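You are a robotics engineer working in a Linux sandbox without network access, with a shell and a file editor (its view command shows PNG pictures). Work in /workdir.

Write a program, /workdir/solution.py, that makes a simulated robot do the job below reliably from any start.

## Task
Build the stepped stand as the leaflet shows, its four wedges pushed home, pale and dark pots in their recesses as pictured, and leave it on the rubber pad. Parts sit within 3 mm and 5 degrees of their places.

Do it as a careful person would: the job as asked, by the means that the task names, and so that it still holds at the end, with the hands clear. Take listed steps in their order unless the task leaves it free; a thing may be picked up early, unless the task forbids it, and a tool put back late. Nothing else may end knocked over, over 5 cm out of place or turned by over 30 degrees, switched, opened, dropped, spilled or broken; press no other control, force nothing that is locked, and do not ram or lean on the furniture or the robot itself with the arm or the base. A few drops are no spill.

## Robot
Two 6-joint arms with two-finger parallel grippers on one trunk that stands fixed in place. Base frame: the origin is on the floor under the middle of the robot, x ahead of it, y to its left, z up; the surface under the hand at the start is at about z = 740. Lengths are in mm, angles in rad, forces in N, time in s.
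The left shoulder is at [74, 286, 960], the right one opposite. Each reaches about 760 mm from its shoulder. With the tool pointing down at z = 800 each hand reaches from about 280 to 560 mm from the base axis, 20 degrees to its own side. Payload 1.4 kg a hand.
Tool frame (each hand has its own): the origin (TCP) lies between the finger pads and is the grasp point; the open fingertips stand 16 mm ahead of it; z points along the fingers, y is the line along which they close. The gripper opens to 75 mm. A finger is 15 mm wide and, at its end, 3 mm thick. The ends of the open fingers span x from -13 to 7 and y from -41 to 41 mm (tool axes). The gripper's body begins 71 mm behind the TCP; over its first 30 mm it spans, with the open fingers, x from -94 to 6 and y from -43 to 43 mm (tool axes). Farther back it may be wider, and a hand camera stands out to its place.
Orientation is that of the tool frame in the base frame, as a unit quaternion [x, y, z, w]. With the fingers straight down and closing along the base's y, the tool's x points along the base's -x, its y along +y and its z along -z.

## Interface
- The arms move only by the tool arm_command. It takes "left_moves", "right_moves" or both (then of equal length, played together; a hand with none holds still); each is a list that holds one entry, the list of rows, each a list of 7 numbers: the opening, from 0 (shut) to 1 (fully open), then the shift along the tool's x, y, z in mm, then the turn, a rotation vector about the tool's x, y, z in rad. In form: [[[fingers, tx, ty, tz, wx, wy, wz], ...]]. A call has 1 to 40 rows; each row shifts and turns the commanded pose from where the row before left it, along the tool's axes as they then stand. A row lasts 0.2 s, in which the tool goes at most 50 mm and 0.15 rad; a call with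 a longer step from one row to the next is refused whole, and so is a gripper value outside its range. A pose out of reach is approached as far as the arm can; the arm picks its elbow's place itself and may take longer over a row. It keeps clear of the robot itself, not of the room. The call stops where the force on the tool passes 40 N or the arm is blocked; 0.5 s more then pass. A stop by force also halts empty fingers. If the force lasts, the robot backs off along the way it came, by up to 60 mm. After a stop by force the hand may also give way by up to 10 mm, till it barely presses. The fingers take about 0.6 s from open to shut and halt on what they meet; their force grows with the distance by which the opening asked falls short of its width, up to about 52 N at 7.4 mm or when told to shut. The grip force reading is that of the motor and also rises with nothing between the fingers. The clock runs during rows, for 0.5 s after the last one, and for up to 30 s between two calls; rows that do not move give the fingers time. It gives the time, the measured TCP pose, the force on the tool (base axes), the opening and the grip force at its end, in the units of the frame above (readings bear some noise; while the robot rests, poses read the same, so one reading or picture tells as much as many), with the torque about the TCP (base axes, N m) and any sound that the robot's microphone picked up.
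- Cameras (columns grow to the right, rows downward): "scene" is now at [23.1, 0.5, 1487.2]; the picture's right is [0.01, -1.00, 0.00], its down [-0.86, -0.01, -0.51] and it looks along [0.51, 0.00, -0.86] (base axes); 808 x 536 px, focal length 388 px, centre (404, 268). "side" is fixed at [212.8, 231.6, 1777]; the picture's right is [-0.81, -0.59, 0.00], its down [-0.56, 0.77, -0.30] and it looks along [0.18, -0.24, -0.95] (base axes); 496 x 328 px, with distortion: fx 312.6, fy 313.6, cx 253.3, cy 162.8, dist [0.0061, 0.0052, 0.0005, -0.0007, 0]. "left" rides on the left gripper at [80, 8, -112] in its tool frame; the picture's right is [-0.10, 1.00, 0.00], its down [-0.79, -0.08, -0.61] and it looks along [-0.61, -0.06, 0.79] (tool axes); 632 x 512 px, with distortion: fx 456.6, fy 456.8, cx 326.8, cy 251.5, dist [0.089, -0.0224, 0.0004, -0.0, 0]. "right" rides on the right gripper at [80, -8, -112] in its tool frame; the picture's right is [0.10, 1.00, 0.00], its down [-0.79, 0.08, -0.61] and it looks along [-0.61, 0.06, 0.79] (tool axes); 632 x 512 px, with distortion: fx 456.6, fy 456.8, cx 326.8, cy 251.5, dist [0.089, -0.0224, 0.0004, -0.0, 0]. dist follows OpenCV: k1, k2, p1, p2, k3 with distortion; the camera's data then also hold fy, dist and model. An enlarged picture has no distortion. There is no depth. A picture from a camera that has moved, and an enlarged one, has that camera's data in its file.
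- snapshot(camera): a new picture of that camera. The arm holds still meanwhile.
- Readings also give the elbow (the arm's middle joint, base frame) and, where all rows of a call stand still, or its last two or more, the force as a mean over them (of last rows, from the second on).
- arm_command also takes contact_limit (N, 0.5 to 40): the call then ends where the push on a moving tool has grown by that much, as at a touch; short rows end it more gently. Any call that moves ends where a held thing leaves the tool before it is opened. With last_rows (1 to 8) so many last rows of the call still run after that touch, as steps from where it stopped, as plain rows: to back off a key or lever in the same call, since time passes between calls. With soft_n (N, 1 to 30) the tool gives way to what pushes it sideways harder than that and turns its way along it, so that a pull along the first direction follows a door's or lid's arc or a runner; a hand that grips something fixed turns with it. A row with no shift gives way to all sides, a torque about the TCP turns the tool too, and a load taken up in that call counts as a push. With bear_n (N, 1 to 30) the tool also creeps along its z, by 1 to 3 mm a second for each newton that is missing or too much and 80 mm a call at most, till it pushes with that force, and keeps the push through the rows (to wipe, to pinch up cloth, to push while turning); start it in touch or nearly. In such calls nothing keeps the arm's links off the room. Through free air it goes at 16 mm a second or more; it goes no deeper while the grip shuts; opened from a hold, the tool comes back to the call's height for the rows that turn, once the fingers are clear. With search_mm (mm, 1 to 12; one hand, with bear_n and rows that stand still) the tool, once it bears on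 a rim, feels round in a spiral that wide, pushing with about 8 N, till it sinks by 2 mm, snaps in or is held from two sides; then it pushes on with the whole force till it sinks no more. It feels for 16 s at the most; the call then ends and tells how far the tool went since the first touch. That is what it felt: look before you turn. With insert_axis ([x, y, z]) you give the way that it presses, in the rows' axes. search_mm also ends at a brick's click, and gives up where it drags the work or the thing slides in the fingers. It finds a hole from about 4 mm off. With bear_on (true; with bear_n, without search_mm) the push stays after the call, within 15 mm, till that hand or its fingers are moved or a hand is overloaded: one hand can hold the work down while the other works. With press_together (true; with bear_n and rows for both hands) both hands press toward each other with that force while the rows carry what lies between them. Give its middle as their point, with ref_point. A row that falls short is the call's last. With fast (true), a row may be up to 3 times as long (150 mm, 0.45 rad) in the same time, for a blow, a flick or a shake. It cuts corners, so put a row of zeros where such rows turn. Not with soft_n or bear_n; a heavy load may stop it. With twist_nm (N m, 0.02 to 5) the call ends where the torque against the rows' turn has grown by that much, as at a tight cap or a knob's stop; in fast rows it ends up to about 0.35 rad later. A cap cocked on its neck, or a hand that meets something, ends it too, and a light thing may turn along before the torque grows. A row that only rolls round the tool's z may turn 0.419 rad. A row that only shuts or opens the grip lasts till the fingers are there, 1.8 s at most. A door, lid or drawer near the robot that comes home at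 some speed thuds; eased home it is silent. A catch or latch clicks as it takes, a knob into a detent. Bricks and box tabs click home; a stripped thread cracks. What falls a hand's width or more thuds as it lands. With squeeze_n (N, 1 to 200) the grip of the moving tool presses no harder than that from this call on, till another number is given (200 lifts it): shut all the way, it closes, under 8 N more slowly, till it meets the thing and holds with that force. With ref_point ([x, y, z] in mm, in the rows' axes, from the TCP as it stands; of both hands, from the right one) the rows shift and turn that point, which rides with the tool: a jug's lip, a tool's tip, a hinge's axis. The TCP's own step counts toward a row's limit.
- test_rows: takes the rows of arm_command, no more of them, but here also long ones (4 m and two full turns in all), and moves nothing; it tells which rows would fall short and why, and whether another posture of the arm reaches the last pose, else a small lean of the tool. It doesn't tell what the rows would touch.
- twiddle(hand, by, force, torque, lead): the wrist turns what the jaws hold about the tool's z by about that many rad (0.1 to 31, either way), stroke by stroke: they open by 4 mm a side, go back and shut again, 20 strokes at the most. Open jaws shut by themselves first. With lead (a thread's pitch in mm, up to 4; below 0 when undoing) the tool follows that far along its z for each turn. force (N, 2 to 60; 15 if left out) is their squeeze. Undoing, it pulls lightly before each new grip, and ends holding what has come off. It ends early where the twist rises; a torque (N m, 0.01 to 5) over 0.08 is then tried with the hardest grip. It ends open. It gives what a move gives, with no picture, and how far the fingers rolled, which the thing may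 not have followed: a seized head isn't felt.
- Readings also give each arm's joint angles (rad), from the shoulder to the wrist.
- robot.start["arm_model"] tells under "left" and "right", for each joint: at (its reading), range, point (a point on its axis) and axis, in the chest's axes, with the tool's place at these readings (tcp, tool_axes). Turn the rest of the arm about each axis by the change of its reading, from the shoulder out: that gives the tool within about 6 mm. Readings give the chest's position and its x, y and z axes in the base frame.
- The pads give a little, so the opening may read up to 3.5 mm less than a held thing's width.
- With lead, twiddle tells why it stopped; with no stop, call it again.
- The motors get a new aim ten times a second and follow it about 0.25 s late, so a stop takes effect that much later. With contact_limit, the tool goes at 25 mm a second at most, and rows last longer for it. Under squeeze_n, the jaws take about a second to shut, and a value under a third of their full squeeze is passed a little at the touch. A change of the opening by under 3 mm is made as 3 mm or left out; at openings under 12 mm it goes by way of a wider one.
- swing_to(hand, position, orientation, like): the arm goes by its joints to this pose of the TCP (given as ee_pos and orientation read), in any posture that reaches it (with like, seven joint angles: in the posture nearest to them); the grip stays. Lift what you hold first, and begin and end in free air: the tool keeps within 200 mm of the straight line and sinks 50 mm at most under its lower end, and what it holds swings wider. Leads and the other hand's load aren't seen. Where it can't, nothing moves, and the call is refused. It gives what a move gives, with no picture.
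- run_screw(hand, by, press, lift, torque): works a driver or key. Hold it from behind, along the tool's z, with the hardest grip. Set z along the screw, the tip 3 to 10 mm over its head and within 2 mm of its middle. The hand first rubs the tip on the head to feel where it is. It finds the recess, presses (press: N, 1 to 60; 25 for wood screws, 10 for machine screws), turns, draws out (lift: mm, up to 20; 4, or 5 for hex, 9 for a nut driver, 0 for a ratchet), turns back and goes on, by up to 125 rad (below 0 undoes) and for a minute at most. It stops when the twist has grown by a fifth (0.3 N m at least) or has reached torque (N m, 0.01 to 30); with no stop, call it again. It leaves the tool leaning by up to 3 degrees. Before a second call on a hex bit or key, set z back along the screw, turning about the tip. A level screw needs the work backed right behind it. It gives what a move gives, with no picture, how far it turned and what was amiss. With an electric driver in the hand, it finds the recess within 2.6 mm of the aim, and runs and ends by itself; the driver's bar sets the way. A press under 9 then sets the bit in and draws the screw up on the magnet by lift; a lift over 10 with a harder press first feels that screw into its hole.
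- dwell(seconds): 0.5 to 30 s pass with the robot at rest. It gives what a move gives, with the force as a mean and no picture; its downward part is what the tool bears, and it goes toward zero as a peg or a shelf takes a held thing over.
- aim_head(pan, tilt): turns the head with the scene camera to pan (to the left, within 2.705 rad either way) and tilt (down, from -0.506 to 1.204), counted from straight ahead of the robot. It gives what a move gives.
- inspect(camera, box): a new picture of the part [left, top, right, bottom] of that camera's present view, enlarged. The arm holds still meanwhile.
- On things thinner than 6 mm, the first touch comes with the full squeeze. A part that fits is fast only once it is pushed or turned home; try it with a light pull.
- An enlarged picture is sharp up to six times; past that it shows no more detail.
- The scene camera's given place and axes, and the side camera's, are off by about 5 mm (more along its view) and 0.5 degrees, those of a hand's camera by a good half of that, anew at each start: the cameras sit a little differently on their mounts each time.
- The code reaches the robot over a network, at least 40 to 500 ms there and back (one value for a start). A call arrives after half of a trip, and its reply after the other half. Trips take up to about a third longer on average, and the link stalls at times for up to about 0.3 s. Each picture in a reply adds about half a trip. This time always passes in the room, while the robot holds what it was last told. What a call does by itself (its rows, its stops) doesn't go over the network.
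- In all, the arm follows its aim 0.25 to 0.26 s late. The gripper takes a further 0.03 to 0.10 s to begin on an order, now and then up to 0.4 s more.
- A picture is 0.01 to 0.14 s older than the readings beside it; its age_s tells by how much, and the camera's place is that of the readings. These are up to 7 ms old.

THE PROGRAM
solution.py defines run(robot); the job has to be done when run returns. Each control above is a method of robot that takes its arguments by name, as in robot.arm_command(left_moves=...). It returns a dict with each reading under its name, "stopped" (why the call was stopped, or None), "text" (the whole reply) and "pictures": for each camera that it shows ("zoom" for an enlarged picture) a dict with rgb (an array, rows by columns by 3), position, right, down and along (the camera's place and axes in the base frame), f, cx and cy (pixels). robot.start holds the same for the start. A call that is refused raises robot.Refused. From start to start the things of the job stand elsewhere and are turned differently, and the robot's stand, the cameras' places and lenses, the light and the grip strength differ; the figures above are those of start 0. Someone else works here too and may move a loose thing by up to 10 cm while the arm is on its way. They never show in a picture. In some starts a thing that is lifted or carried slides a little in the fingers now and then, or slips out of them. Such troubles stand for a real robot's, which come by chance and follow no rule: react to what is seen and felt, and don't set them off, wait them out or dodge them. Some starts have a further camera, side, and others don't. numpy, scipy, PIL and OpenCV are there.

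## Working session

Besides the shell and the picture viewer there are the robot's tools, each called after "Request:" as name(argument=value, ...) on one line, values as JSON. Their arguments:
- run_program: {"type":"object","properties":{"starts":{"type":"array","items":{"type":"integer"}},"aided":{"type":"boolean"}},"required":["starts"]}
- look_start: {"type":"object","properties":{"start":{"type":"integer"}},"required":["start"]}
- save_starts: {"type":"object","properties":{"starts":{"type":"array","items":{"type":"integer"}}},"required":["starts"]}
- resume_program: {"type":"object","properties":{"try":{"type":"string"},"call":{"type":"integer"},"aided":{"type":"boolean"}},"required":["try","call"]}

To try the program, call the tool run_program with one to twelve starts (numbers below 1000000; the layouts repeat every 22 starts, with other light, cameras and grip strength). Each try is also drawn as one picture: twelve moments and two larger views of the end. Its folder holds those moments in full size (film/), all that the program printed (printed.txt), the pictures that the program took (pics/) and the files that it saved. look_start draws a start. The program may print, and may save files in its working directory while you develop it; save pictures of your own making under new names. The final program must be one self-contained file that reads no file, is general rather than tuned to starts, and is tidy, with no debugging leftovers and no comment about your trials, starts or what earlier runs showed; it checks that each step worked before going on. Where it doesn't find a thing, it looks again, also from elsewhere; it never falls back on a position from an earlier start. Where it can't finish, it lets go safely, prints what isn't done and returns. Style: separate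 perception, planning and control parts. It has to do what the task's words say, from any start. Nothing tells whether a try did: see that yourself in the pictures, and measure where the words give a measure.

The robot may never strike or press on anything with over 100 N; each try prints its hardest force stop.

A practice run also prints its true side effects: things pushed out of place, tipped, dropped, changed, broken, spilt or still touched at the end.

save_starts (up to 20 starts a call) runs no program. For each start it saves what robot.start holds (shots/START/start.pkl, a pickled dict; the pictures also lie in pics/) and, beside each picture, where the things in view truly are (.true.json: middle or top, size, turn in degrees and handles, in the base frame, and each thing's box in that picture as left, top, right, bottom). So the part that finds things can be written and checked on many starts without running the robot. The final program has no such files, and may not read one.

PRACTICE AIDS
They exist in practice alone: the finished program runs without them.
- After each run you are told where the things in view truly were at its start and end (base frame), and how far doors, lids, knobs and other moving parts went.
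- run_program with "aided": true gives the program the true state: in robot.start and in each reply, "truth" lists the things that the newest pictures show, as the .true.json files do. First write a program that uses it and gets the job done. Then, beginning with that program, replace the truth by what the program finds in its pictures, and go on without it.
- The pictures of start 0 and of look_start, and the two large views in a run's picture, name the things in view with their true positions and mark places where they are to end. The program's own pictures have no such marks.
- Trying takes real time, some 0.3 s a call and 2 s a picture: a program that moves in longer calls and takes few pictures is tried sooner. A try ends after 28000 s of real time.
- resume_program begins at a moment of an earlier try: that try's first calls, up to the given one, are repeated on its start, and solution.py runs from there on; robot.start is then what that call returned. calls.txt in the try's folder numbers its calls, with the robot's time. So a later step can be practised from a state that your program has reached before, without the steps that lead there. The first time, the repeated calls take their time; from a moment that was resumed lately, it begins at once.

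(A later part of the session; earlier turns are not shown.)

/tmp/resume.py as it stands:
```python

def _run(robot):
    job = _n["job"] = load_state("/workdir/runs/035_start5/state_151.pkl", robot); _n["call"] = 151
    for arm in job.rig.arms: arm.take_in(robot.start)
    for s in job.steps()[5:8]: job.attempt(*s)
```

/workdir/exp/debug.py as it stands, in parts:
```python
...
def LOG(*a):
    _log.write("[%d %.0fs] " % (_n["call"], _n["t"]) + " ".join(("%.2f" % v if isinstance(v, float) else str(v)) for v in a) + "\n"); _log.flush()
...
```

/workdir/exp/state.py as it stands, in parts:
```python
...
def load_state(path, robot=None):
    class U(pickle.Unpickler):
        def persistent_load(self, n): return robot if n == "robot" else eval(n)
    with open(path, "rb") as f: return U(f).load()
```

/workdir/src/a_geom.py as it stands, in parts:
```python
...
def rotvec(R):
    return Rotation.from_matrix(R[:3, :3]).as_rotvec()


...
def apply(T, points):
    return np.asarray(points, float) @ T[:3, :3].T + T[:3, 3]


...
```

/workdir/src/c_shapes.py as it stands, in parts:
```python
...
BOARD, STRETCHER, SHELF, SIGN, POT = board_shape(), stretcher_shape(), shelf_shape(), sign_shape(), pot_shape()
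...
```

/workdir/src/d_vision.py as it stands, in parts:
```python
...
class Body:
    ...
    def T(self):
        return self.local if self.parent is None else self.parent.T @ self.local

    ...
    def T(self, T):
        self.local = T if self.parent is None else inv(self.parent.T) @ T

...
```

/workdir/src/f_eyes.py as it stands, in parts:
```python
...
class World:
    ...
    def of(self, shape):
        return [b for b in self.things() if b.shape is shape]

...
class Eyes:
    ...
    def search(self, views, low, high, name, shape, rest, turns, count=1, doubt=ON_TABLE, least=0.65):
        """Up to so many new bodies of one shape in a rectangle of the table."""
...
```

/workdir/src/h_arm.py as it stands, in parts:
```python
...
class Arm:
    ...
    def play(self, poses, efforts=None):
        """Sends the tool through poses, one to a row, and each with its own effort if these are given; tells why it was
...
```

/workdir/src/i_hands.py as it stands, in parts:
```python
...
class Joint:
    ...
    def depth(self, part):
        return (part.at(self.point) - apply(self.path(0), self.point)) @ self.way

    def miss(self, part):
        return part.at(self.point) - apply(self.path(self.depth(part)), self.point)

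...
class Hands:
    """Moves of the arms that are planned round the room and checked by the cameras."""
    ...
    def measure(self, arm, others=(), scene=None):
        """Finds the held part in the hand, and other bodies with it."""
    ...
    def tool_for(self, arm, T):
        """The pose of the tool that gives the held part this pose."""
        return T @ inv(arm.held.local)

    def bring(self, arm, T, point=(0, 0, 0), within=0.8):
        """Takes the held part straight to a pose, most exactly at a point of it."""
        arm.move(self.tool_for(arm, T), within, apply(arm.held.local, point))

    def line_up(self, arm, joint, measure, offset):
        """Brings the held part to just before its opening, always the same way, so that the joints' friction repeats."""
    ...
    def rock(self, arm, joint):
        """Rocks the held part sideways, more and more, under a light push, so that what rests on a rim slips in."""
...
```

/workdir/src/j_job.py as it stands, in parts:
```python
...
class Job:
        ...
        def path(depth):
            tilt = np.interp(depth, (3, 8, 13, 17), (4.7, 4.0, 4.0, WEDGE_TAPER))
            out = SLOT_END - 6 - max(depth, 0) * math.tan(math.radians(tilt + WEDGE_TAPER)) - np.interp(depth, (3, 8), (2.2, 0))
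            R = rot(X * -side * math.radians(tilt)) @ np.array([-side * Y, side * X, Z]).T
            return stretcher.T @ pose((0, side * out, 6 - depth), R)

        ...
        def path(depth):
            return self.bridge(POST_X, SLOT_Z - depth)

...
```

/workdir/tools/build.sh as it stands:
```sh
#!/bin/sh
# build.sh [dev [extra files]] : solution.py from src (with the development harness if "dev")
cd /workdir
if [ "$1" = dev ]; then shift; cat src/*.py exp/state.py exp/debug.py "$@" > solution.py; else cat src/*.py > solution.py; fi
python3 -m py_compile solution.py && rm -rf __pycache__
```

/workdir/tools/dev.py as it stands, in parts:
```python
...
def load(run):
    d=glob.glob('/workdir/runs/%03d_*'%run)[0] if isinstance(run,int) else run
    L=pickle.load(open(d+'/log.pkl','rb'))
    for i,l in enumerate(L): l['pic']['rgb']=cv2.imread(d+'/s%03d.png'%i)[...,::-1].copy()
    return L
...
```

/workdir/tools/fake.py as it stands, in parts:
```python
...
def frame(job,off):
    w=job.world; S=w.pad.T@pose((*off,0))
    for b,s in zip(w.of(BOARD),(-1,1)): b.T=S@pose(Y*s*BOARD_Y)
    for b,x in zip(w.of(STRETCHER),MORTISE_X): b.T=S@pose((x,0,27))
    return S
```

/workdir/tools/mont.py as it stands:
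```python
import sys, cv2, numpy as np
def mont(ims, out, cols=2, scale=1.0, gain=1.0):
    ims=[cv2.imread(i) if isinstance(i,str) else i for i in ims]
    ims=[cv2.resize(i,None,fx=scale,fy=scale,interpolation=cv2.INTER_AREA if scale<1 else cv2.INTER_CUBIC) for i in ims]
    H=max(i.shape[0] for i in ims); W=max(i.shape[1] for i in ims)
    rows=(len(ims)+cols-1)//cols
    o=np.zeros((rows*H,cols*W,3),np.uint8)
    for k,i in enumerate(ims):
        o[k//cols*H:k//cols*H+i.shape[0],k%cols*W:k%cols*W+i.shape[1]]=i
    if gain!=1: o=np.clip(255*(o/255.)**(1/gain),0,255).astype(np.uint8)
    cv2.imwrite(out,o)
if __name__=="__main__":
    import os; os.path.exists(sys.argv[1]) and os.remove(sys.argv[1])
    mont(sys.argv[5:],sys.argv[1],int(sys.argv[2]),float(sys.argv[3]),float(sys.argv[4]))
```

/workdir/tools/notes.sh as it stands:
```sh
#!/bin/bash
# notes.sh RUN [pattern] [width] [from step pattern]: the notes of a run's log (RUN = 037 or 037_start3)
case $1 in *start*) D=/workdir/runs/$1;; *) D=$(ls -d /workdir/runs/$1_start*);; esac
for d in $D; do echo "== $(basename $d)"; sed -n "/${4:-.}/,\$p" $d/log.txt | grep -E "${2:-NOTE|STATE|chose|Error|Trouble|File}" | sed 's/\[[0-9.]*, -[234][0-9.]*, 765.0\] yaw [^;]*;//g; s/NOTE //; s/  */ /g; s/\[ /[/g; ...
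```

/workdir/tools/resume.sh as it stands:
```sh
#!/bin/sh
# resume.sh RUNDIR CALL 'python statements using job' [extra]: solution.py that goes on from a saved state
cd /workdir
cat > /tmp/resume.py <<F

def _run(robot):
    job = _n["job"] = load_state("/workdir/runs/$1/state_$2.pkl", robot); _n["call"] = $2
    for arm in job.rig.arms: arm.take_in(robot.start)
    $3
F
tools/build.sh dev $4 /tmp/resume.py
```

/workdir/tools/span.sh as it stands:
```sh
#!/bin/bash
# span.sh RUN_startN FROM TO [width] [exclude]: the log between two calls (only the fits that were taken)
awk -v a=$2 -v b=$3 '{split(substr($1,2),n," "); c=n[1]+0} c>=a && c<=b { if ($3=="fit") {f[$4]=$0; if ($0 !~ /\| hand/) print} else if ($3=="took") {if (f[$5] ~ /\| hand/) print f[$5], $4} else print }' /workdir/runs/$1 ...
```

```bash
cd /workdir && cat > /tmp/a.py <<'E'
import glob,re
for run in ('040_start15',):
    for f in sorted(glob.glob('/workdir/runs/%s/state_*.pkl'%run), key=lambda f:int(re.findall(r'\d+',f)[-1])):
        j=load_state(f)
        if j.frame: print(f.split('_')[-1], [ (np.round(b.local[:3,3],1).tolist(), np.round(np.degrees(rotvec(b.local)),1).tolist()) for b in j.frame[:2]])
E
tools/py /tmp/a.py | cut -c1-160; awk '{split(substr($1,2),n," "); c=n[1]+0} c>=260 && c<=362 { if ($3=="fit") {f[$4]=$0} else if ($3=="took" && $4=="WIDE") print f[$5] }' runs/040_start15/log.txt | sed 's/  */ /g' | cut -c1-260; cat src/d_vision.py | sed -n '120,274p'
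```

```text
180.pkl [([314.4, -98.5, 745.2], [-0.4, 0.0, 0.4]), ([316.0, 127.6, 745.5], [0.6, -0.1, 0.1])]
222.pkl [([76.4, -0.4, 72.5], [-0.5, -145.3, -0.3]), ([81.0, 0.2, 71.5], [-0.3, -143.7, 0.2])]
243.pkl [([0.1, -86.3, 0.0], [0.0, -0.0, -0.7]), ([-0.5, 86.8, -0.0], [-0.1, -0.0, -0.7])]
246.pkl [([0.1, -86.3, 0.0], [0.0, -0.0, -0.7]), ([-0.5, 86.8, -0.0], [-0.1, -0.0, -0.7])]
293.pkl [([0.1, -86.3, 0.1], [-0.3, 0.0, -0.7]), ([-0.6, 87.1, -0.1], [-0.2, -0.0, -0.6])]
426.pkl [([-0.1, -87.0, -0.2], [-0.0, -0.0, -0.1]), ([-0.2, 88.3, 0.5], [5.1, -0.1, -0.0])]
[329 503s] fit 188 0.5s 455/0.76 504/0.90 | hand 113/0.73 d[ 0.5 -1.2 1. ] [-0.1 -0.2 -0.2]; wedge 113/0.73 d[-2.1 0. 2.7] [-0.2 -0.3 -0. ]; stand 811/0.86 d[-0. -0.2 0. ] [ 0. -0. -0.1]; board 197/0.75 d[ 0. -0.8 -0. ] [ 0.1 -0. -0. ]
[336 511s] fit 192 0.4s 328/0.78 376/0.90 | hand 49/0.78 d[-0. 0. -0.1] [-0. 0.1 -0. ]; wedge 49/0.78 d[ 2.1 0. -0.6] [0.7 1.6 0.3]; stand 640/0.86 d[ 0.2 -0.6 0. ] [0. 0. 0.3]; board 88/0.74 d[ 0.2 -1.6 -0.2] [ 0.5 -0. 1.4]
[361 547s] fit 198 0.4s 246/0.81 396/0.88 | hand 27/0.77 d[-0.3 0.2 -0.3] [0.1 0.1 0. ]; wedge 27/0.77 d[-0.1 -0.6 -1.9] [-1.2 7.3 0.5]; stand 594/0.86 d[ 0.1 -0.7 -0. ] [ 0. -0. -0.1]; board 65/0.79 d[-0.1 -2. -0.2] [-0.3 -0. 1. ]
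                good &= (b0 == b1) & (np.linalg.norm(n0 - n1, axis=1) < 0.3)
            (d0, b0, n0), (d1, b1, n1) = sides[1:3]
            tints = np.array([b.shape.tint for b in room] + [np.nan])
            contrast = np.nan_to_num(np.sign(tints[b1] - tints[b0]))
            self.warmer = contrast * (np.minimum(tints[b0], tints[b1]) < WOOD)
            self.telling = np.where(contrast == 0, 0.3, 1.0)
            rise = n1[:, 2] - n0[:, 2]
            self.brighter = np.where((tints[b0] == tints[b1]) & (np.abs(rise) > 0.5), np.sign(rise), 0)
            if body.shape.tint == DARK:
                self.brighter = np.where(tints[b0] == DARK, 1, 0) - (tints[b1] == DARK)
                good &= self.brighter != 0
            good &= (tints[b0] != tints[b1]) | (np.linalg.norm(n0 - n1, axis=1) > 0.4)
        self.local = local[keep][good]
        self.warmer, self.brighter, self.telling = self.warmer[good], self.brighter[good], self.telling[good]
        points, tangents, pixel = points[good], tangents[good], pixel[good]
        self.start = view.project(points)[0]
        along = view.project(points + 0.1 * tangents)[0] - self.start
        self.along = along / np.linalg.norm(along, axis=1, keepdims=True)
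        self.normal = self.along[:, ::-1] * (1, -1)
        self.normal *= np.sign(((view.project(points + pixel)[0] - self.start) * self.normal).sum(1))[:, None]

    def __len__(self):
        return len(self.local)

    def linearise(self, free):
        """Each point's present offset along its normal, and how that changes with the free bodies' poses."""
        points = self.body.at(self.local)
        pixels = self.view.project(points)[0]
        pull = np.stack([((self.view.project(points + 0.05 * e)[0] - pixels) * self.normal).sum(1)
                         for e in np.eye(3)], 1) / 0.05
        J = np.zeros((len(points), 6 * len(free)))
        for i, body in enumerate(free):
            sign = (body in self.body.chain()) - (body in self.view.camera.chain())
            if sign:
                T = body.T
                J[:, 6 * i:6 * i + 6] = sign * np.hstack([pull @ T[:3, :3], np.cross(points - T[:3, 3], pull) @ T[:3, :3]])
        return ((pixels - self.start) * self.normal).sum(1), J

    def scan(self, radius):
        """Edge strength (0 to 1) along each normal, kept at its peaks only, and the peaks' exact places."""
        steps = np.arange(-radius - 2, radius + 3)
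        line = self.start[:, None] + steps[None, :, None] * self.normal[:, None]
        tones = np.mean([self.view.sample(self.view.tones, line + k * self.along[:, None]) for k in (-2, 0, 2)], 0)
        slope = (tones[:, 2:] - tones[:, :-2]) / 2
        light, warmth = slope.mean(2), slope[..., 0] - 0.7 * slope[..., 1] - 0.3 * slope[..., 2]
        size = np.sqrt(light ** 2 + 4 * warmth ** 2)
        before, here, after = size[:, :-2], size[:, 1:-1], size[:, 2:]
        peak = (here >= before) & (here > after)
        place = steps[2:-2] + np.where(peak, 0.5 * (before - after) / np.minimum(before - 2 * here + after, -1e-9), 0)
        wrong = (warmth[:, 1:-1] * self.warmer[:, None] < -0.002) | (light[:, 1:-1] * self.brighter[:, None] < 0)
        strength = here ** 2 / (here ** 2 + 0.03 ** 2)
        return np.where(peak, strength * np.where(wrong, 0.25, 1.0), 0), place


class Fit:
    """Moves the free bodies, within their doubts, until the creases of the seen ones lie on the pictures' edges."""

    def __init__(self, views, seen, free, room, screens=()):
        self.views, self.seen, self.free = views, seen, free
        self.room, self.screens = list(room), list(screens)
        self.origins = [b.local.copy() for b in free]
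        self.prior = block_diag(*(b.doubt for b in free))
        self.state = np.zeros(6 * len(free))
        self.posterior = self.prior
        self.traces = []

    def _set(self, state):
        self.state = state
        for body, origin, d in zip(self.free, self.origins, state.reshape(-1, 6)):
            body.local = origin @ pose(d[:3], rot(d[3:]))

    def _gather(self, radius=None):
        traces = (Trace(v, b, self.room, self.screens) for v in self.views for b in self.seen)
        self.traces = [t for t in traces if len(t) >= 4]
        if not self.traces:
            return False
        self.J = np.vstack([t.linearise(self.free)[1] for t in self.traces])
        self.unsure = np.sqrt(((self.J @ self.prior) * self.J).sum(1))
        self.radius = radius or int(np.clip(3 * np.percentile(self.unsure, 90) + 4, 6, 90))
        self.strength, self.place = (np.vstack(a) for a in zip(*(t.scan(self.radius) for t in self.traces)))
        self.share = np.concatenate([np.full(len(t), min(1.0, math.sqrt(40 / len(t)))) for t in self.traces])
        return True

    def _match(self, offset, width):
        """The best edge near each point: how far off it is and how much it counts."""
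        miss = self.place - offset[:, None]
        vote = self.strength * np.exp(-0.5 * (miss / width) ** 2)
        rows, best = np.arange(len(miss)), vote.argmax(1)
        return miss[rows, best], vote[rows, best]

    def _descend(self, step, widths):
        stiffness = np.linalg.inv(self.prior)
        for width in widths:
            miss, vote = self._match(self.J @ step, width)
            weighted = self.J.T * (vote * self.share / max(0.8, 0.7 * width) ** 2)
            posterior = np.linalg.inv(weighted @ self.J + stiffness)
            step = step + posterior @ (weighted @ miss - stiffness @ (self.state + step))
        total = self.state + step
        score = self._match(self.J @ step, 1.2)[1] @ self.share - 0.5 * total @ stiffness @ total
        return score, step, posterior

    def _guesses(self, count):
        """The most promising of many random poses drawn from the prior."""
        rng = np.random.default_rng(0)
        rows = rng.permutation(len(self.J))[:400]
        J, root = self.J[rows], np.linalg.cholesky(self.prior)
        scale = max(1.5, 0.22 * np.median(self.unsure))
        draws = rng.standard_normal((count, len(root))) * rng.uniform(0.5, 1.4, (count, 1))
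        for shrink in (1.0, 0.5):
            width = max(1.5, scale * shrink)
            span = np.arange(-self.radius, self.radius + 1)
            soft = np.max([np.roll(self.strength[rows], k, 1) * math.exp(-0.5 * (k / width) ** 2)
                           for k in range(-int(2 * width), int(2 * width) + 1)], 0)
            soft -= soft.mean(1, keepdims=True)
            columns = np.rint(draws @ (J @ root).T).astype(int) + self.radius
            gain = soft[np.arange(len(rows)), np.clip(columns, 0, len(span) - 1)] * ((columns >= 0) & (columns < len(span)))
            order = np.argsort(0.5 * (draws ** 2).sum(1) - gain @ self.share[rows])
            best = draws[order[:12]]
            draws = np.vstack([best, np.repeat(best, count // 24, 0)
                               + 0.22 * rng.standard_normal((count // 24 * 12, len(root)))])
        return best[:8] @ root.T, width

    def solve(self):
        if not self._gather():
            return self
        starts, width = [np.zeros_like(self.state)], 2.0
        if np.percentile(self.unsure, 80) > 2:
            guesses, width = self._guesses(3000)
            starts += list(guesses)
        widths = list(np.geomspace(1.5 * width, 1.2, 7))
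        self._set(self.state + max((self._descend(s, widths) for s in starts), key=lambda r: r[0])[1])
        for widths in ((2.0, 1.6, 1.3, 1.0, 1.0), (1.2, 1.0, 0.9, 0.9)):
            if self._gather(radius=6):
                _, step, self.posterior = self._descend(np.zeros_like(self.state), widths)
                self._set(self.state + step)
                self.votes = self._match(self.J @ step, 1.2)[1]
        return self

    def support(self, body=None, view=None):
        """How many crease points were in sight, and their mean edge strength; those between like colours count less."""
        weights = [(body in [None] + t.body.chain() and view in (None, t.view)) * t.telling for t in self.traces]
        weights = np.concatenate(weights + [[]])
        count = np.count_nonzero(weights)
        return count, float(self.votes @ weights / weights.sum()) if count else 0.0

    def keep(self):
        for i, body in enumerate(self.free):
            body.doubt = self.posterior[6 * i:6 * i + 6, 6 * i:6 * i + 6] + spread(0.03, 0.01)

    def undo(self):
        self.found = self.state
        self._set(np.zeros_like(self.state))

    def redo(self):
        self._set(self.found)
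```

```bash
cd /workdir && N=20 tools/notes.sh 040_start25 "TROUBLE|STATE|NOTE find|chose \(|> shift" 170 "STATE shelf 2"; N=40 tools/span.sh 040_start25 570 600 150 "> (route|choose)|chose| (pot|shelf) [0-9]+/"
```

```text
== 040_start25
[638 951s] STATE shelf 2 step 16
[639 951s] TROUBLE the shelf went astray [392.8 165.9 740. ] [0. -0. -0.4] [210, 168, 745] yaw -89.0 tilt 0 z [740, 750]; [228, -119, 807] yaw -89.0 tilt 0 z [802, 812]; 
[691 998s] find shelf True [278. -298.7 740. ] [-0. 0. -90.4]
[693 998s] TROUBLE the shelf went astray [278. -298.7 740. ] [-0. 0. -90.4] [210, 168, 745] yaw -89.0 tilt 0 z [740, 750]; [228, -119, 807] yaw -89.0 tilt 0 z [802, 812];
[753 1041s] find shelf True [277.4 -298.7 740. ] [-0. 0. -90.3]
[755 1041s] TROUBLE the shelf went astray [277.4 -298.7 740. ] [-0. 0. -90.3] [210, 168, 745] yaw -89.0 tilt 0 z [740, 750]; [228, -119, 807] yaw -89.0 tilt 0 z [802, 812
[815 1084s] find shelf True [278.2 -298.6 740. ] [-0. 0. -90.4]
[817 1084s] TROUBLE the shelf went astray [278.2 -298.6 740. ] [-0. 0. -90.4] [210, 168, 745] yaw -89.0 tilt 0 z [740, 750]; [228, -119, 807] yaw -89.0 tilt 0 z [802, 812
[877 1128s] find shelf True [277.7 -298.6 740. ] [-0. 0. -90.3]
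[879 1128s] TROUBLE the shelf went astray [277.7 -298.6 740. ] [-0. 0. -90.3] [210, 168, 745] yaw -89.0 tilt 0 z [740, 750]; [228, -119, 807] yaw -89.0 tilt 0 z [802, 812
[570] line [0.9 0.7 0 ] -3.10
[571] l 8 at [229.3 -95.9 832.5] miss [-1.5 -0.3 -1.1] F [-0.5 0.5 0.4] o 57.10
[573] line [1.3 0 0 ] -2.33
[574] l 6 at [228.1 -95.9 830.3] miss [-0.3 -0.3 -3.8] F [0.7 -0.9 2.6] o 57.10
[574] drive 0.00 -0.23 [0.3 0.3 0 ] [0.2 -0.1 -0 ] [0.7 -0.9 2.6]
[575] l 6 at [226.8 -96.9 824.6] miss [1 0.7 -0.2] F [0.6 0.5 -0.1] o 57.10
[575] drive 0.00 5.50 [-1 -0.7 -0 ] [0.2 0.1 0.1] [0.6 0.5 -0.1]
[576] l 6 at [227.3 -97.2 820.3] miss [0.5 1 -1.1] F [-0.8 0 1.5] o 57.10
[576] drive 0.00 9.86 [-0.5 -1 -0 ] [0.1 0.1 0.1] [-0.8 0 1.5]
[577] l 6 at [227.3 -97.3 820.3] miss [0.6 1 -1.1] F [0.1 -0.4 1.2] o 57.10
[577] drive 0.00 9.85 [-0.6 -1.1 -0 ] [0.1 0.1 0.1] [0.1 -0.4 1.2]
[578] l 5 at [227.4 -96.8 820.3] miss [0.5 0.6 -1.2] F [-0.1 -0.5 2.4] o 57.10
[578] drive 1.50 9.79 [-0.4 -0.6 -0 ] [0.1 0.2 -0.1] [-0.1 -0.5 2.4]
[579] l 4 at [227.4 -97.3 820.8] miss [0.5 1.1 -0.1] F [-0.6 0.1 -0.7] o 57.10
[581] driven 10.01 
[581] > leave left 
[581] > let_go left stand 
[582] l 2 at [226.8 -97.1 820 ] miss [0.5 -0.1 0.2] F [0.8 -0.2 -0.3] o 57.10
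[583] l 1 at [227 -97.3 820.2] miss [0.3 0.1 -0.1] F [-0.5 0.5 -1.1] o 72.10
[584] l 7 at [227 -97.6 865.9] miss [-0 0.2 -0.7] F [1.5 -0.2 -0.2] o 72.10
[586] left shelf True 10.01 [-0.6 -0.4 -0 ] [-0.1 0 0 ] 
[586] > attempt 
[586] STATE shelf 1 step 15
[586] > shelf 
[586] > review 
[587] TROUBLE the shelf went astray [304.8 167.7 740 ] [0 -0 -4.1] 
[587] > recover 
[588] l 2 at [227.5 -98.4 866.3] miss [-0.2 0.3 -0.3] F [-0.3 0.1 0.8] o 72.10
[589] l 3 at [227.5 -98.4 866.3] miss [0 0 0] F [0.3 0.4 0 ] o 72.10
[590] r 2 at [290.2 -444.6 1013.8] miss [-0 -0.1 0.6] F [0.7 -0.4 0.7] o 18.70
[591] r 3 at [290.2 -444.6 1013.8] miss [0 0 0] F [-0.4 0.3 0.4] o 18.70
[591] route [[300.0, 400.0, 1000.0]] 0.0s
[592] l 23 at [301.7 399 999.6] miss [-1.7 1 0.4] F [1.5 -0.3 0.6] o 72.10
[592] > find shelf
[593] > seek 
[593] > outlooks 
[597] find shelf True [392.8 165.9 740 ] [0 -0 -0.4]
[597] > watch 
[598] fit 309 693/0.85 | stand 693/0.85 d[0 0.2 0 ] [-0 0 0]; board 301/0.86 d[0 0.3 0 ] [0.2 0 0.1]; board 148/0.72 d[0 0.1 0.1] [0.4 0 -0.2]; stretc
[598] stand [302.9 -112.3 744 ] [-0 0 0.8] (np.int64(693), 0.848238773465295)
```

```bash
cd /workdir && cat > /tmp/a.py <<'E'
import glob,re,pickle
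run='040_start25'
for f in sorted(glob.glob('/workdir/runs/%s/state_*.pkl'%run), key=lambda f:int(re.findall(r'\d+',f)[-1])):
    j=load_state(f)
    print(f.split('_')[-1], [ np.round(b.T[:3,3]).tolist() for b in j.world.of(SHELF)], len(j.world.parts))
last=None
for n,t,cam,tr,_ in pickle.load(open('/workdir/runs/%s/truths.pkl'%run,'rb')):
    tr=tr.get('things',tr) if isinstance(tr,dict) else tr or []
    s=sorted(tuple(x['centre']) for x in tr if 'shelf' in x['name'] and x['centre'][2]<750)
    if s and s!=last and n<700 and len(s)>=len(last or [])-1 and cam=='scene': print(n,cam,s); last=s
E
tools/py /tmp/a.py | cut -c1-160 | tail -32
```

```text
0.pkl [] 0
25.pkl [] 0
39.pkl [[305.0, 168.0, 740.0], [393.0, 166.0, 740.0], [305.0, 168.0, 740.0]] 14
48.pkl [[305.0, 168.0, 740.0], [393.0, 166.0, 740.0], [305.0, 168.0, 740.0]] 14
69.pkl [[305.0, 168.0, 740.0], [393.0, 166.0, 740.0], [305.0, 168.0, 740.0]] 14
121.pkl [[305.0, 168.0, 740.0], [393.0, 166.0, 740.0], [305.0, 168.0, 740.0]] 14
197.pkl [[305.0, 168.0, 740.0], [393.0, 166.0, 740.0], [305.0, 168.0, 740.0]] 14
226.pkl [[305.0, 168.0, 740.0], [393.0, 166.0, 740.0], [305.0, 168.0, 740.0]] 14
267.pkl [[305.0, 168.0, 740.0], [393.0, 166.0, 740.0], [305.0, 168.0, 740.0]] 14
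288.pkl [[305.0, 168.0, 740.0], [393.0, 166.0, 740.0], [305.0, 168.0, 740.0]] 14
291.pkl [[305.0, 168.0, 740.0], [393.0, 166.0, 740.0], [305.0, 168.0, 740.0]] 18
334.pkl [[305.0, 168.0, 740.0], [393.0, 166.0, 740.0], [305.0, 168.0, 740.0]] 18
422.pkl [[305.0, 168.0, 740.0], [393.0, 166.0, 740.0], [305.0, 168.0, 740.0]] 18
471.pkl [[305.0, 168.0, 740.0], [393.0, 166.0, 740.0], [305.0, 168.0, 740.0]] 18
547.pkl [[305.0, 168.0, 740.0], [393.0, 166.0, 740.0], [305.0, 168.0, 740.0]] 18
586.pkl [[228.0, -114.0, 802.0], [393.0, 166.0, 740.0], [305.0, 168.0, 740.0]] 18
638.pkl [[227.0, -114.0, 802.0], [290.0, -113.0, 834.0], [393.0, 166.0, 740.0]] 18
879.pkl [[227.0, -114.0, 802.0], [290.0, -113.0, 834.0], [278.0, -299.0, 740.0]] 18
6 scene [(210.0, 168.0, 745.0), (303.0, 163.0, 745.0), (391.0, 162.0, 745.0)]
563 scene [(210.0, 168.0, 745.0), (391.0, 162.0, 745.0)]
613 scene [(210.0, 168.0, 745.0)]
```

```bash
cd /workdir && N=30 tools/span.sh 040_start25 25 39 120 "> (route|choose)|chose| pot [0-9]+/"; ls runs/040_start25/pics | sed -n 8,24p | tr '\n' ' '
```

```text
[25] fit 8 155/0.92 154/0.90 | head 0/0.00 d[-0.7 2.2 0.7] [0 0.1 -0 ]
[25] fit 9 155/0.92 154/0.90 | head 0/0.00 d[-0.1 0.8 -0.1] [0.1 0 -0 ]
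[25] > attempt 
[25] STATE survey step 1
[25] > survey
[25] > seek 
[25] > outlooks 
[31] fit 10 340/0.57 252/0.59 0/0.00 | board 809/0.57 d[-0.3 -1.4 -0 ] [-0 -0 -0.5]
[31] fit 11 363/0.51 275/0.44 0/0.00 | board 974/0.56 d[0.1 -0.3 0 ] [-0 0 -0.4]
[31] fit 12 0/0.00 94/0.89 219/0.90 | shelf 340/0.90 d[-0.6 -0.5 0 ] [0 -0 -0]
[31] fit 13 0/0.00 87/0.92 219/0.91 | shelf 595/0.91 d[-0.9 -0.5 0 ] [0 -0 -0.4]
[31] fit 14 0/0.00 97/0.50 192/0.61 | shelf 289/0.57 d[-0 0.4 0 ] [0 -0 0.1]
[31] fit 15 0/0.00 60/0.71 216/0.60 | shelf 525/0.63 d[0.9 -3.6 0 ] [-0 -0 -0.4]
[31] fit 16 0/0.00 71/0.60 226/0.56 | shelf 315/0.59 d[0.8 2.2 0 ] [0 -0 -0]
[31] fit 17 0/0.00 119/0.60 213/0.63 | shelf 655/0.60 d[0.4 -1.1 0 ] [0 -0 -0.4]
[31] fit 18 0/0.00 117/0.61 202/0.62 | shelf 365/0.61 d[0.5 -0.8 0 ] [0 -0 -0.1]
[31] fit 19 0/0.00 110/0.91 176/0.90 | stretcher 696/0.90 d[-0.2 0.1 0 ] [0 -0 0.2]
[31] fit 20 0/0.00 10/0.92 0/0.00 | stretcher 533/0.92 d[-0 0.3 0 ] [0 -0 -0.1]
[31] fit 27 1341/0.75 1067/0.78 661/0.90 | head 0/0.00 d[-0.3 -2.8 0.6] [-0.2 0 -0 ]; board 720/0.65 d[0.5 -0 -0 ] [-0 0
[31] fit 28 1341/0.75 1068/0.78 661/0.90 | head 0/0.00 d[-0.1 -0.3 0 ] [-0 0 -0]; board 719/0.65 d[0 -0 -0] [-0 0 0]; bo
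[31] fit 29 759/0.75 586/0.80 0/0.00 | rack 451/0.80 d[0.6 -0.1 -0 ] [-0 0 0]; board 805/0.76 d[-0 0 0] [-0 0 -0]; board
[31] > find_sign 
[31] fit 30 0/0.00 64/0.90 0/0.00 | rib 159/0.90 d[0.5 -0.4 0 ] [-0 -0 -0.5]
[31] fit 31 0/0.00 0/0.00 0/0.00 | rib 143/0.20 d[-1.8 1.2 -0 ] [-0 0 1.5]
[31] fit 32 0/0.00 0/0.00 0/0.00 | rib 115/0.49 d[7.4 0.6 0 ] [-0 0 -0.7]
[31] fit 33 0/0.00 0/0.00 0/0.00 | rib 157/0.19 d[-1.9 -0.5 -0 ] [-0 0 1.2]
[31] fit 34 0/0.00 0/0.00 0/0.00 | rib 166/0.19 d[-0.7 2.1 -0 ] [-0 0 1.1]
[31] fit 35 0/0.00 10/0.39 0/0.00 | rib 106/0.56 d[9.1 -1.4 0 ] [0 0 -0]
[31] fit 36 0/0.00 104/0.90 0/0.00 | sign holder 490/0.90 d[0 0 -0] [0 -0 0]; sign 326/0.90 d[0.2 0.1 -0 ] [0 -0.4 0 ]
[31] fit 37 0/0.00 0/0.00 0/0.00 | leaflet 134/0.81 d[0.1 -2.2 0 ] [-0 0 0.1]
000_side.png 007_scene.json 007_scene.png 010_left.json 010_left.png 013_left.json 013_left.png 015_left.json 015_left.png 020_right.json 020_right.png 022_right.json 022_right.png 024_right.json 024_right.png 028_scene.json 028_scene.png 
```

```bash
cd /workdir && cat > /tmp/a.py <<'E'
import pickle, json
run='/workdir/runs/040_start25'
j=load_state(run+'/state_25.pkl')
def pic(n,cam):
    import glob
    f=glob.glob(run+'/pics/%03d_*.json'%n)
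    print(f)
for n in range(26,34): pic(n,'')
E
tools/py /tmp/a.py | sed 's/.workdir.runs.040_start25.pics.//g' | tr '\n' ' '; sed -n 1,60p tools/replay.py | head -50; N=12 tools/span.sh 040_start25 32 39 120 "> (route|choose)|chose"
```

```text
[] [] ['028_scene.json'] ['029_zoom.json'] ['030_zoom.json'] ['031_zoom.json'] ['032_zoom.json'] ['033_zoom.json'] """Feeds a run's recorded replies to the present code, from one of its saved states on."""
from dev import *
import os
class End(Exception): pass
class Replay:
    def __init__(s, run, call):
        s.dir='/workdir/runs/'+run; s.log=[]
        with open(s.dir+'/replies.pkl','rb') as f:
            while f.peek(1): s.log.append(pickle.load(f))
        files=sorted((p for p in glob.glob(s.dir+'/pics/*.png') if not os.path.basename(p).startswith('000')),key=lambda p:int(os.path.basename(p).split('_')[0]))
        for (n,name,r),p in zip([l for l in s.log if l[2]['pictures']][::-1],files[::-1]): r['file']=p
        s.log=[l for l in s.log if l[0]>call]; s.n=call; s.job=None; s.until=10**6
    def next(s,name):
        while s.log and s.log[0][0]<=s.until:
            if name=='arm_command' and s.log[0][1]!=name and s.last: return s.last
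            s.n,kind,r=s.log.pop(0)
            if not r['pictures']: s.last=r
            if kind==name:
                for p in r['pictures'].values(): p['rgb']=cv2.imread(r['file'])[...,::-1].copy()
                return r
            if not r['pictures']:
                for a in s.job.rig.arms: a.take_in(r)
        raise End()
    last=None
    def arm_command(s,**k): return s.next('arm_command')
    def aim_head(s,**k): return s.next('aim_head')
    def snapshot(s,camera): return s.next(camera)
    def inspect(s,camera,box): return s.next(camera)
TRUE=lambda w:''
def replay(run,call,until=10**6,verbose=True):
    r=Replay(run,call); r.until=until; r.job=job=load_state(r.dir+'/state_%d.pkl'%call,r)
    if verbose: Job.note=Hands.note=lambda self,*a:print(r.n,*[('%.2f'%v if isinstance(v,float) else v) for v in a])
    return job
def say(fit): print('  '+' '.join('%d/%.2f'%fit.support(view=v) for v in fit.views[:3]),'|','; '.join('%s %d/%.2f d%s %s'%(b.name,*fit.support(b),d[:3],np.degrees(d[3:])) for b,d in list(zip(fit.free,fit.state.reshape(-1,6)))[:3]))
np.set_printoptions(precision=1)
[32] r 6 at [238.6 -395.8 1010 ] miss [1.4 -0.1 -0 ] F [0.6 0 0.7] o 13.90
[38] fit 38 0/0.00 89/0.89 211/0.90 | shelf 328/0.91 d[-0.2 -0.5 0 ] [0 -0 -0.1]
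[38] route [[290.0, -446.0, 1015.0]] 0.0s
[39] r 6 at [288.7 -445.9 1014.3] miss [1.3 -0.1 0.7] F [-0.4 0.2 -1.4] o 13.90
[39] > attempt 
[39] STATE warm_up step 2
[39] > warm_up
[39] route [[296.0, 124.0, 874.0]] 0.0s
```

```bash
cd /workdir && python3 tools/mont.py /tmp/m.png 2 0.7 1.2 runs/040_start25/pics/028_scene.png runs/040_start25/pics/031_zoom.png && echo ok
```

```text
ok
```

View /tmp/m.png

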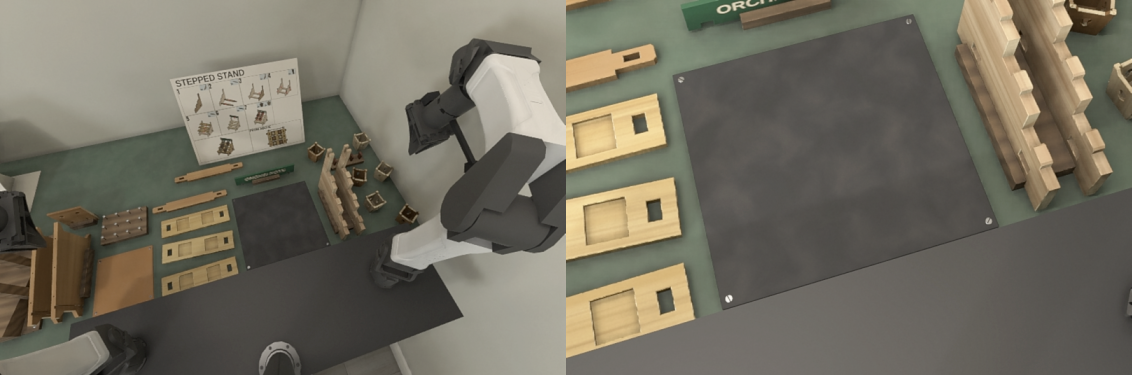

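```bash
cd /workdir && cat > /tmp/ws.py <<'E'
import re,glob,sys
for d in sorted(glob.glob('/workdir/runs/%s_start*'%sys.argv[1])):
    s=open(d+'/log.txt').read()
    for m in re.finditer(r'STATE wedge (\S+) (\d)(.*?)(?=STATE|$)',s,re.S):
        if len(sys.argv)>2 and m.group(1)+m.group(2) not in sys.argv[2].split(','): continue
        tries=[];cur={}
        for l in m.group(3).split('\n'):
            k=re.search(r'NOTE drive (\S+) (\S+)',l)
            if k: cur[round(float(k.group(1)))]=float(k.group(2))
            k=re.search(r'NOTE driven (again )?(\S+)',l)
            if k:
                tries.append(('+' if k.group(1) else ' '.join('%.0f'%v for v in cur.values()))+'>%.1f'%float(k.group(2))); cur={}
        print(d.split('start')[-1],m.group(1)+m.group(2),' | '.join(tries)[:110],end=' ## ' if m.group(1)=='-1' else '\n')
E
python3 /tmp/ws.py 040 | cut -c1-200
```

```text
0 -10 0 2 3 18 22>17.7 ## 0 10 -0 1 19 20 21>17.7
0 -11 -1 0 2 15 21>16.8 ## 0 11 -1 1 7 19 23>18.6
13 -10 1 2 18 20 21>18.2 ## 13 10 0 3 5 14 24>19.0
13 -11 -0 10 11 18 19>16.2 | +>18.1 ## 13 11 -1 2 5 20 24>17.9
14 -10 -0 0 2 19 22>18.8 ## 14 10 0 17 19 22 24>19.8
14 -11 -1 0 3 4>1.5 | 1 3 3 5>1.2 | -1 1 3 4>1.4 | 1 2 3 6 7>2.4 | 4 6 7 7 9 26>15.3 | +>15.0 | +>14.6 ## 15 -10 -0 1 11 19 22>18.5 ## 15 10 1 2 3 18 19>16.0 | +>17.9
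16 -10 0 2 3 19 20>15.2 | +>16.2 | +>17.8 ## 16 10 -1 0 2 6 22>18.6
16 -11 2 4 5 17 22>17.2 ## 16 11 -0 2 6 20 23>19.7
17 -10 -0 1 2 17 18>15.1 | +>17.3 ## 17 10 -1 1 5 6 22>19.0
17 -11 0 2 4 17 22>18.2 ## 17 11 -0 1 5 13 23>17.3
18 -10 -0 1 6 18 22>18.4 ## 18 10 -0 2 18 18 20>16.4 | +>19.4
18 -11 -1 0 1 17 21>18.0 ## 18 11 -1 1 4 8 18>12.7 | +>17.1
19 -10 1 2 19 20 21>17.3 ## 19 10 1 2 4 18 23>18.7
19 -11 -2 -1 0 18 21>18.6 ## 19 11 -0 1 3 6 20>14.8 | +>15.9 | +>19.1
25 -10 -0 1 17 19 20>17.5 ## 25 10 -1 0 1 1>-1.7 | 2 4 8 16 23>19.4
25 -11 -2 -2 -0 19 20>18.2 ## 25 11 -1 3 19 20 22>18.6
34 -10 0 10 19 21 22>18.2 ## 34 10 -0 1 3 9 23>18.1
34 -11 -1 -0 1 2>-1.0 | -1 0 1 2>-0.7 | 1 2 3 3>0.5 | -1 0 1 2>-2.5 | -2 0 2 4 21 24>17.7 ## 34 11 -1 1 2 3>-1.1 | -0 1 2 3>-0.8 | -1 1 2 3>-1.1 | -0 2 7 22 23>18.9
5 -10 -1 2 10 21 22>19.2 ## 5 10 1 3 18 21 23>19.7
5 -11 -1 15 19 20 22>19.6 ## 5 11 -1 2 18 22 24>20.5
6 -10 1 3 19 20 22>19.4 ## 6 10 6 11 20 22 23>20.3
6 -11 2 5 7 9 19>15.2 | +>16.2 | +>19.9 ## 6 11 -1 7 21 22 23>19.6
```

```bash
cd /workdir && cp -r src old/src_040 && cat > /tmp/x1.py <<'E'

def _probe(self, arm, joint, measure):
    part = arm.held
    def press(force, ahead=3):
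        arm.effort = force * joint.way, apply(part.local, joint.point)
        d = joint.depth(part)
        arm.play([self.tool_for(arm, joint.path(d + s)) for s in (1, 2, ahead, ahead, ahead)])
        arm.effort = None
        raw, F = joint.depth(part), arm.force
        measure()
        LOG("NOTE probe", force, "raw %.1f seen %.1f" % (raw, joint.depth(part)), joint.miss(part), F)
    self.bring(arm, joint.path(-5), joint.point, 2.0)
    self.line_up(arm, joint, measure, 0)
    press(0); press(0)
    for amp in (2.0, 3.0):
        if joint.depth(part) < 4:
            joint.rock = (amp, 0.5); self.rock(arm, joint); joint.rock = None
            press(0)
    for f in (1.5, 3, 4.5, 6, 7.5, 9):
        if joint.depth(part) > 9: break
        press(f)
    raise SystemExit
Hands.insert = _probe
E
grep -h "STATE wedge" runs/040_start14/log.txt runs/040_start16/log.txt runs/040_start34/log.txt | tr '\n' ' '; tools/resume.sh 040_start14 396 'job.run(12)' /tmp/x1.py
```

```text
[261 415s] STATE wedge -1 0 step 10 [312 495s] STATE wedge 1 0 step 11 [396 639s] STATE wedge -1 1 step 12 [260 388s] STATE wedge -1 0 step 10 [337 498s] STATE wedge 1 0 step 11 [401 610s] STATE wedge -1 1 step 12 [480 735s] STATE wedge 1 1 step 13 [244 389s] STATE wedge -1 0 step 10 [292 467s] STATE wedge 1 0 step 11 [371 602s] STATE wedge -1 1 step 12 [520 837s] STATE wedge 1 1 step 13 
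```

Request:
resume_program(try="040_start14", call=396, aided=true)

```text
start 14: the program ran to its end; ended at 787 s after 90 calls; force stops 0; side effects: stand wedge is still touched; picture: runs/041_start14/film.png
truly, at the start (base frame, mm): rubber pad top [415.0, -100.0, 744.0], turned -90.0 degrees; stepped side board middle [400.0, -279.0, 847.0], turned 0.0 degrees; stepped side board middle [400.0, -331.0, 847.0], turned 0.0 degrees; tenoned stretcher middle [576.0, 169.0, 746.0], turned -89.0 degrees; tenoned stretcher middle [636.0, 185.0, 746.0], turned -87.0 degrees; wedge middle [570.0, -359.0, 765.0], turned 0.0 degrees; wedge middle [570.0, -393.0, 765.0], turned 0.0 degrees; wedge middle [570.0, -427.0, 765.0], turned 0.0 degrees; wedge middle [570.0, -461.0, 765.0], turned 0.0 degrees; step shelf middle [306.0, 170.0, 745.0], turned -86.0 degrees; pale little pot middle [399.0, -393.0, 768.0], turned 107.0 degrees; dark little pot middle [307.0, -402.0, 768.0], turned 152.0 degrees; step shelf middle [403.0, 175.0, 745.0], turned -83.0 degrees; dark little pot middle [636.0, -288.0, 768.0], turned 171.0 degrees; pale little pot middle [373.0, -480.0, 768.0], turned -101.0 degrees; step shelf middle [491.0, 162.0, 745.0], turned -90.0 degrees
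truly, at the end (base frame, mm): rubber pad top [415.0, -100.0, 744.0], turned -90.0 degrees; stepped side board middle [406.0, -204.0, 847.0], turned 0.0 degrees; stepped side board middle [404.0, -31.0, 847.0], turned 1.0 degrees; tenoned stretcher middle [465.0, -116.0, 772.0], turned -90.0 degrees; tenoned stretcher middle [341.0, -117.0, 772.0], turned -89.0 degrees; wedge middle [342.0, -217.0, 778.0], turned 90.0 degrees; wedge middle [340.0, -17.0, 778.0], turned -89.0 degrees; wedge middle [465.0, -219.0, 795.0], turned 90.0 degrees; wedge middle [570.0, -461.0, 765.0], turned 0.0 degrees; step shelf middle [306.0, 170.0, 745.0], turned -86.0 degrees; pale little pot middle [399.0, -393.0, 768.0], turned 107.0 degrees; dark little pot middle [307.0, -402.0, 768.0], turned 152.0 degrees; step shelf middle [403.0, 175.0, 745.0], turned -83.0 degrees; dark little pot middle [636.0, -288.0, 768.0], turned 171.0 degrees; pale little pot middle [373.0, -480.0, 768.0], turned -101.0 degrees; step shelf middle [491.0, 162.0, 745.0], turned -90.0 degrees
485 step 12 SystemExit
```

```bash
cd /workdir && ls -d runs/04[1-9]* && N=30 tools/notes.sh 041_start14 "NOTE (line|probe|rocked)" 130
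```

```text
runs/041_start14
== 041_start14
[447 726s] line [-0.6 0.7 0. ] -2.80
[450 730s] line [-0.6 0.6 0. ] -2.86
[453 734s] line [-0.5 0.5 0. ] -2.73
[456 737s] probe 0 raw -2.7 seen -2.7 [-0.5 0.3 0. ] [-0.5 -0.1 2.6]
[459 740s] probe 0 raw -2.5 seen -2.7 [-0.5 -0.1 0. ] [-2.1 -0.7 2.2]
[460 750s] rocked -1.69 [-0.8 0.3 0. ]
[463 752s] probe 0 raw -2.0 seen -2.3 [-0.2 -0. 0. ] [0.2 -1.6 4. ]
[464 763s] rocked -1.81 [0.5 -0.3 0. ]
[467 764s] probe 0 raw -2.1 seen -2.1 [-0.1 -0.1 0. ] [0. -1.2 4.2]
[470 768s] probe 1.50 raw -1.9 seen -2.0 [-0.1 -0.1 0. ] [-0.9 0. 5.9]
[473 771s] probe 3 raw -1.7 seen -2.0 [-0.1 -0.1 0. ] [-1.1 -0.3 6.8]
[476 774s] probe 4.50 raw -1.2 seen -1.6 [-0.1 -0.2 0. ] [0.6 -1.1 8.1]
[479 778s] probe 6 raw -0.4 seen -1.3 [-0.2 -0.3 0. ] [-1.6 -1. 8.5]
[482 781s] probe 7.50 raw 0.0 seen -0.2 [-0.3 -0.6 0. ] [0.1 -1.2 10.3]
[485 785s] probe 9 raw 1.3 seen 1.0 [-0.4 -1. -0. ] [-0.9 0. 11.7]
```

```bash
cd /workdir && cat > /tmp/tw.py <<'E'
import pickle,sys
last=None
for n,t,cam,tr,arms in pickle.load(open('/workdir/runs/%s/truths.pkl'%sys.argv[1],'rb')):
    if n<int(sys.argv[2]): continue
    tr=tr.get('things',tr) if isinstance(tr,dict) else tr or []
    s=[(x['name'][:3],x['centre'],x.get('yaw'),x.get('tilt'),x.get('foot_top_z')) for x in tr if 'centre' in x and (x['name']=='wedge' and 440<x['centre'][0]<490 or 'stretcher' in x['name'] and x['centre'][0]>420)]
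    if s!=last and len(s)>1: print(n,str(s).replace(', ',',').replace("'",'')); last=s
E
python3 /tmp/tw.py 041_start14 440; ls runs/041_start14/f*_0.jpg | tail -3; N=4 tools/span.sh 041_start14 453 456 230
```

```text
441 [(ten,[464.0,-115.0,772.0],-90.0,0,[766.0,778.0]),(wed,[466.0,-224.0,813.0],91.0,5,[792.0,834.0])]
446 [(ten,[464.0,-115.0,772.0],-90.0,0,[766.0,778.0]),(wed,[464.0,-217.0,799.0],91.0,5,[778.0,819.0])]
449 [(ten,[464.0,-116.0,772.0],-90.0,0,[766.0,778.0]),(wed,[464.0,-218.0,799.0],90.0,5,[778.0,819.0])]
455 [(ten,[464.0,-116.0,772.0],-90.0,0,[766.0,778.0]),(wed,[464.0,-218.0,798.0],90.0,5,[778.0,819.0])]
462 [(ten,[464.0,-116.0,772.0],-90.0,0,[766.0,778.0]),(wed,[465.0,-218.0,798.0],90.0,5,[777.0,819.0])]
466 [(ten,[465.0,-116.0,772.0],-90.0,0,[766.0,778.0]),(wed,[465.0,-218.0,798.0],90.0,5,[777.0,819.0])]
475 [(ten,[465.0,-116.0,772.0],-90.0,0,[766.0,778.0]),(wed,[465.0,-218.0,798.0],91.0,5,[777.0,818.0])]
478 [(ten,[465.0,-116.0,772.0],-90.0,0,[766.0,778.0]),(wed,[465.0,-218.0,797.0],91.0,5,[776.0,818.0])]
481 [(ten,[465.0,-116.0,772.0],-90.0,0,[766.0,778.0]),(wed,[465.0,-218.0,796.0],91.0,5,[775.0,817.0])]
484 [(ten,[465.0,-116.0,772.0],-90.0,0,[766.0,778.0]),(wed,[465.0,-219.0,795.0],90.0,5,[774.0,816.0])]
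runs/041_start14/f050_0.jpg
runs/041_start14/f051_0.jpg
runs/041_start14/f052_0.jpg
[453] fit 31 345/0.84 796/0.88 | hand 0/0.00 d[-0.3 0.1 -0.3] [-0 0 0]; wedge 0/0.00 d[0 0 0] [0 0 0]; stand 586/0.86 d[-0 -0.1 0 ] [0 0 0]; board 383/0.80 d[0 0 -0] [0.3 0 -0 ] calm
[453] line [-0.5 0.5 0 ] -2.73
[454] r 5 at [463.9 -222.4 823 ] miss [0.4 -0.3 -3 ] F [-0.5 -0.1 2.6] o 6.00
[456] fit 33 347/0.84 805/0.88 | hand 0/0.00 d[-0.1 -0.2 -0 ] [0 -0 0.1]; wedge 0/0.00 d[0 0 0] [0 0 0]; stand 595/0.85 d[0 0 0] [-0 0 0]; board 386/0.80 d[0 -0 -0] [0.2 0 -0 ] calm
```

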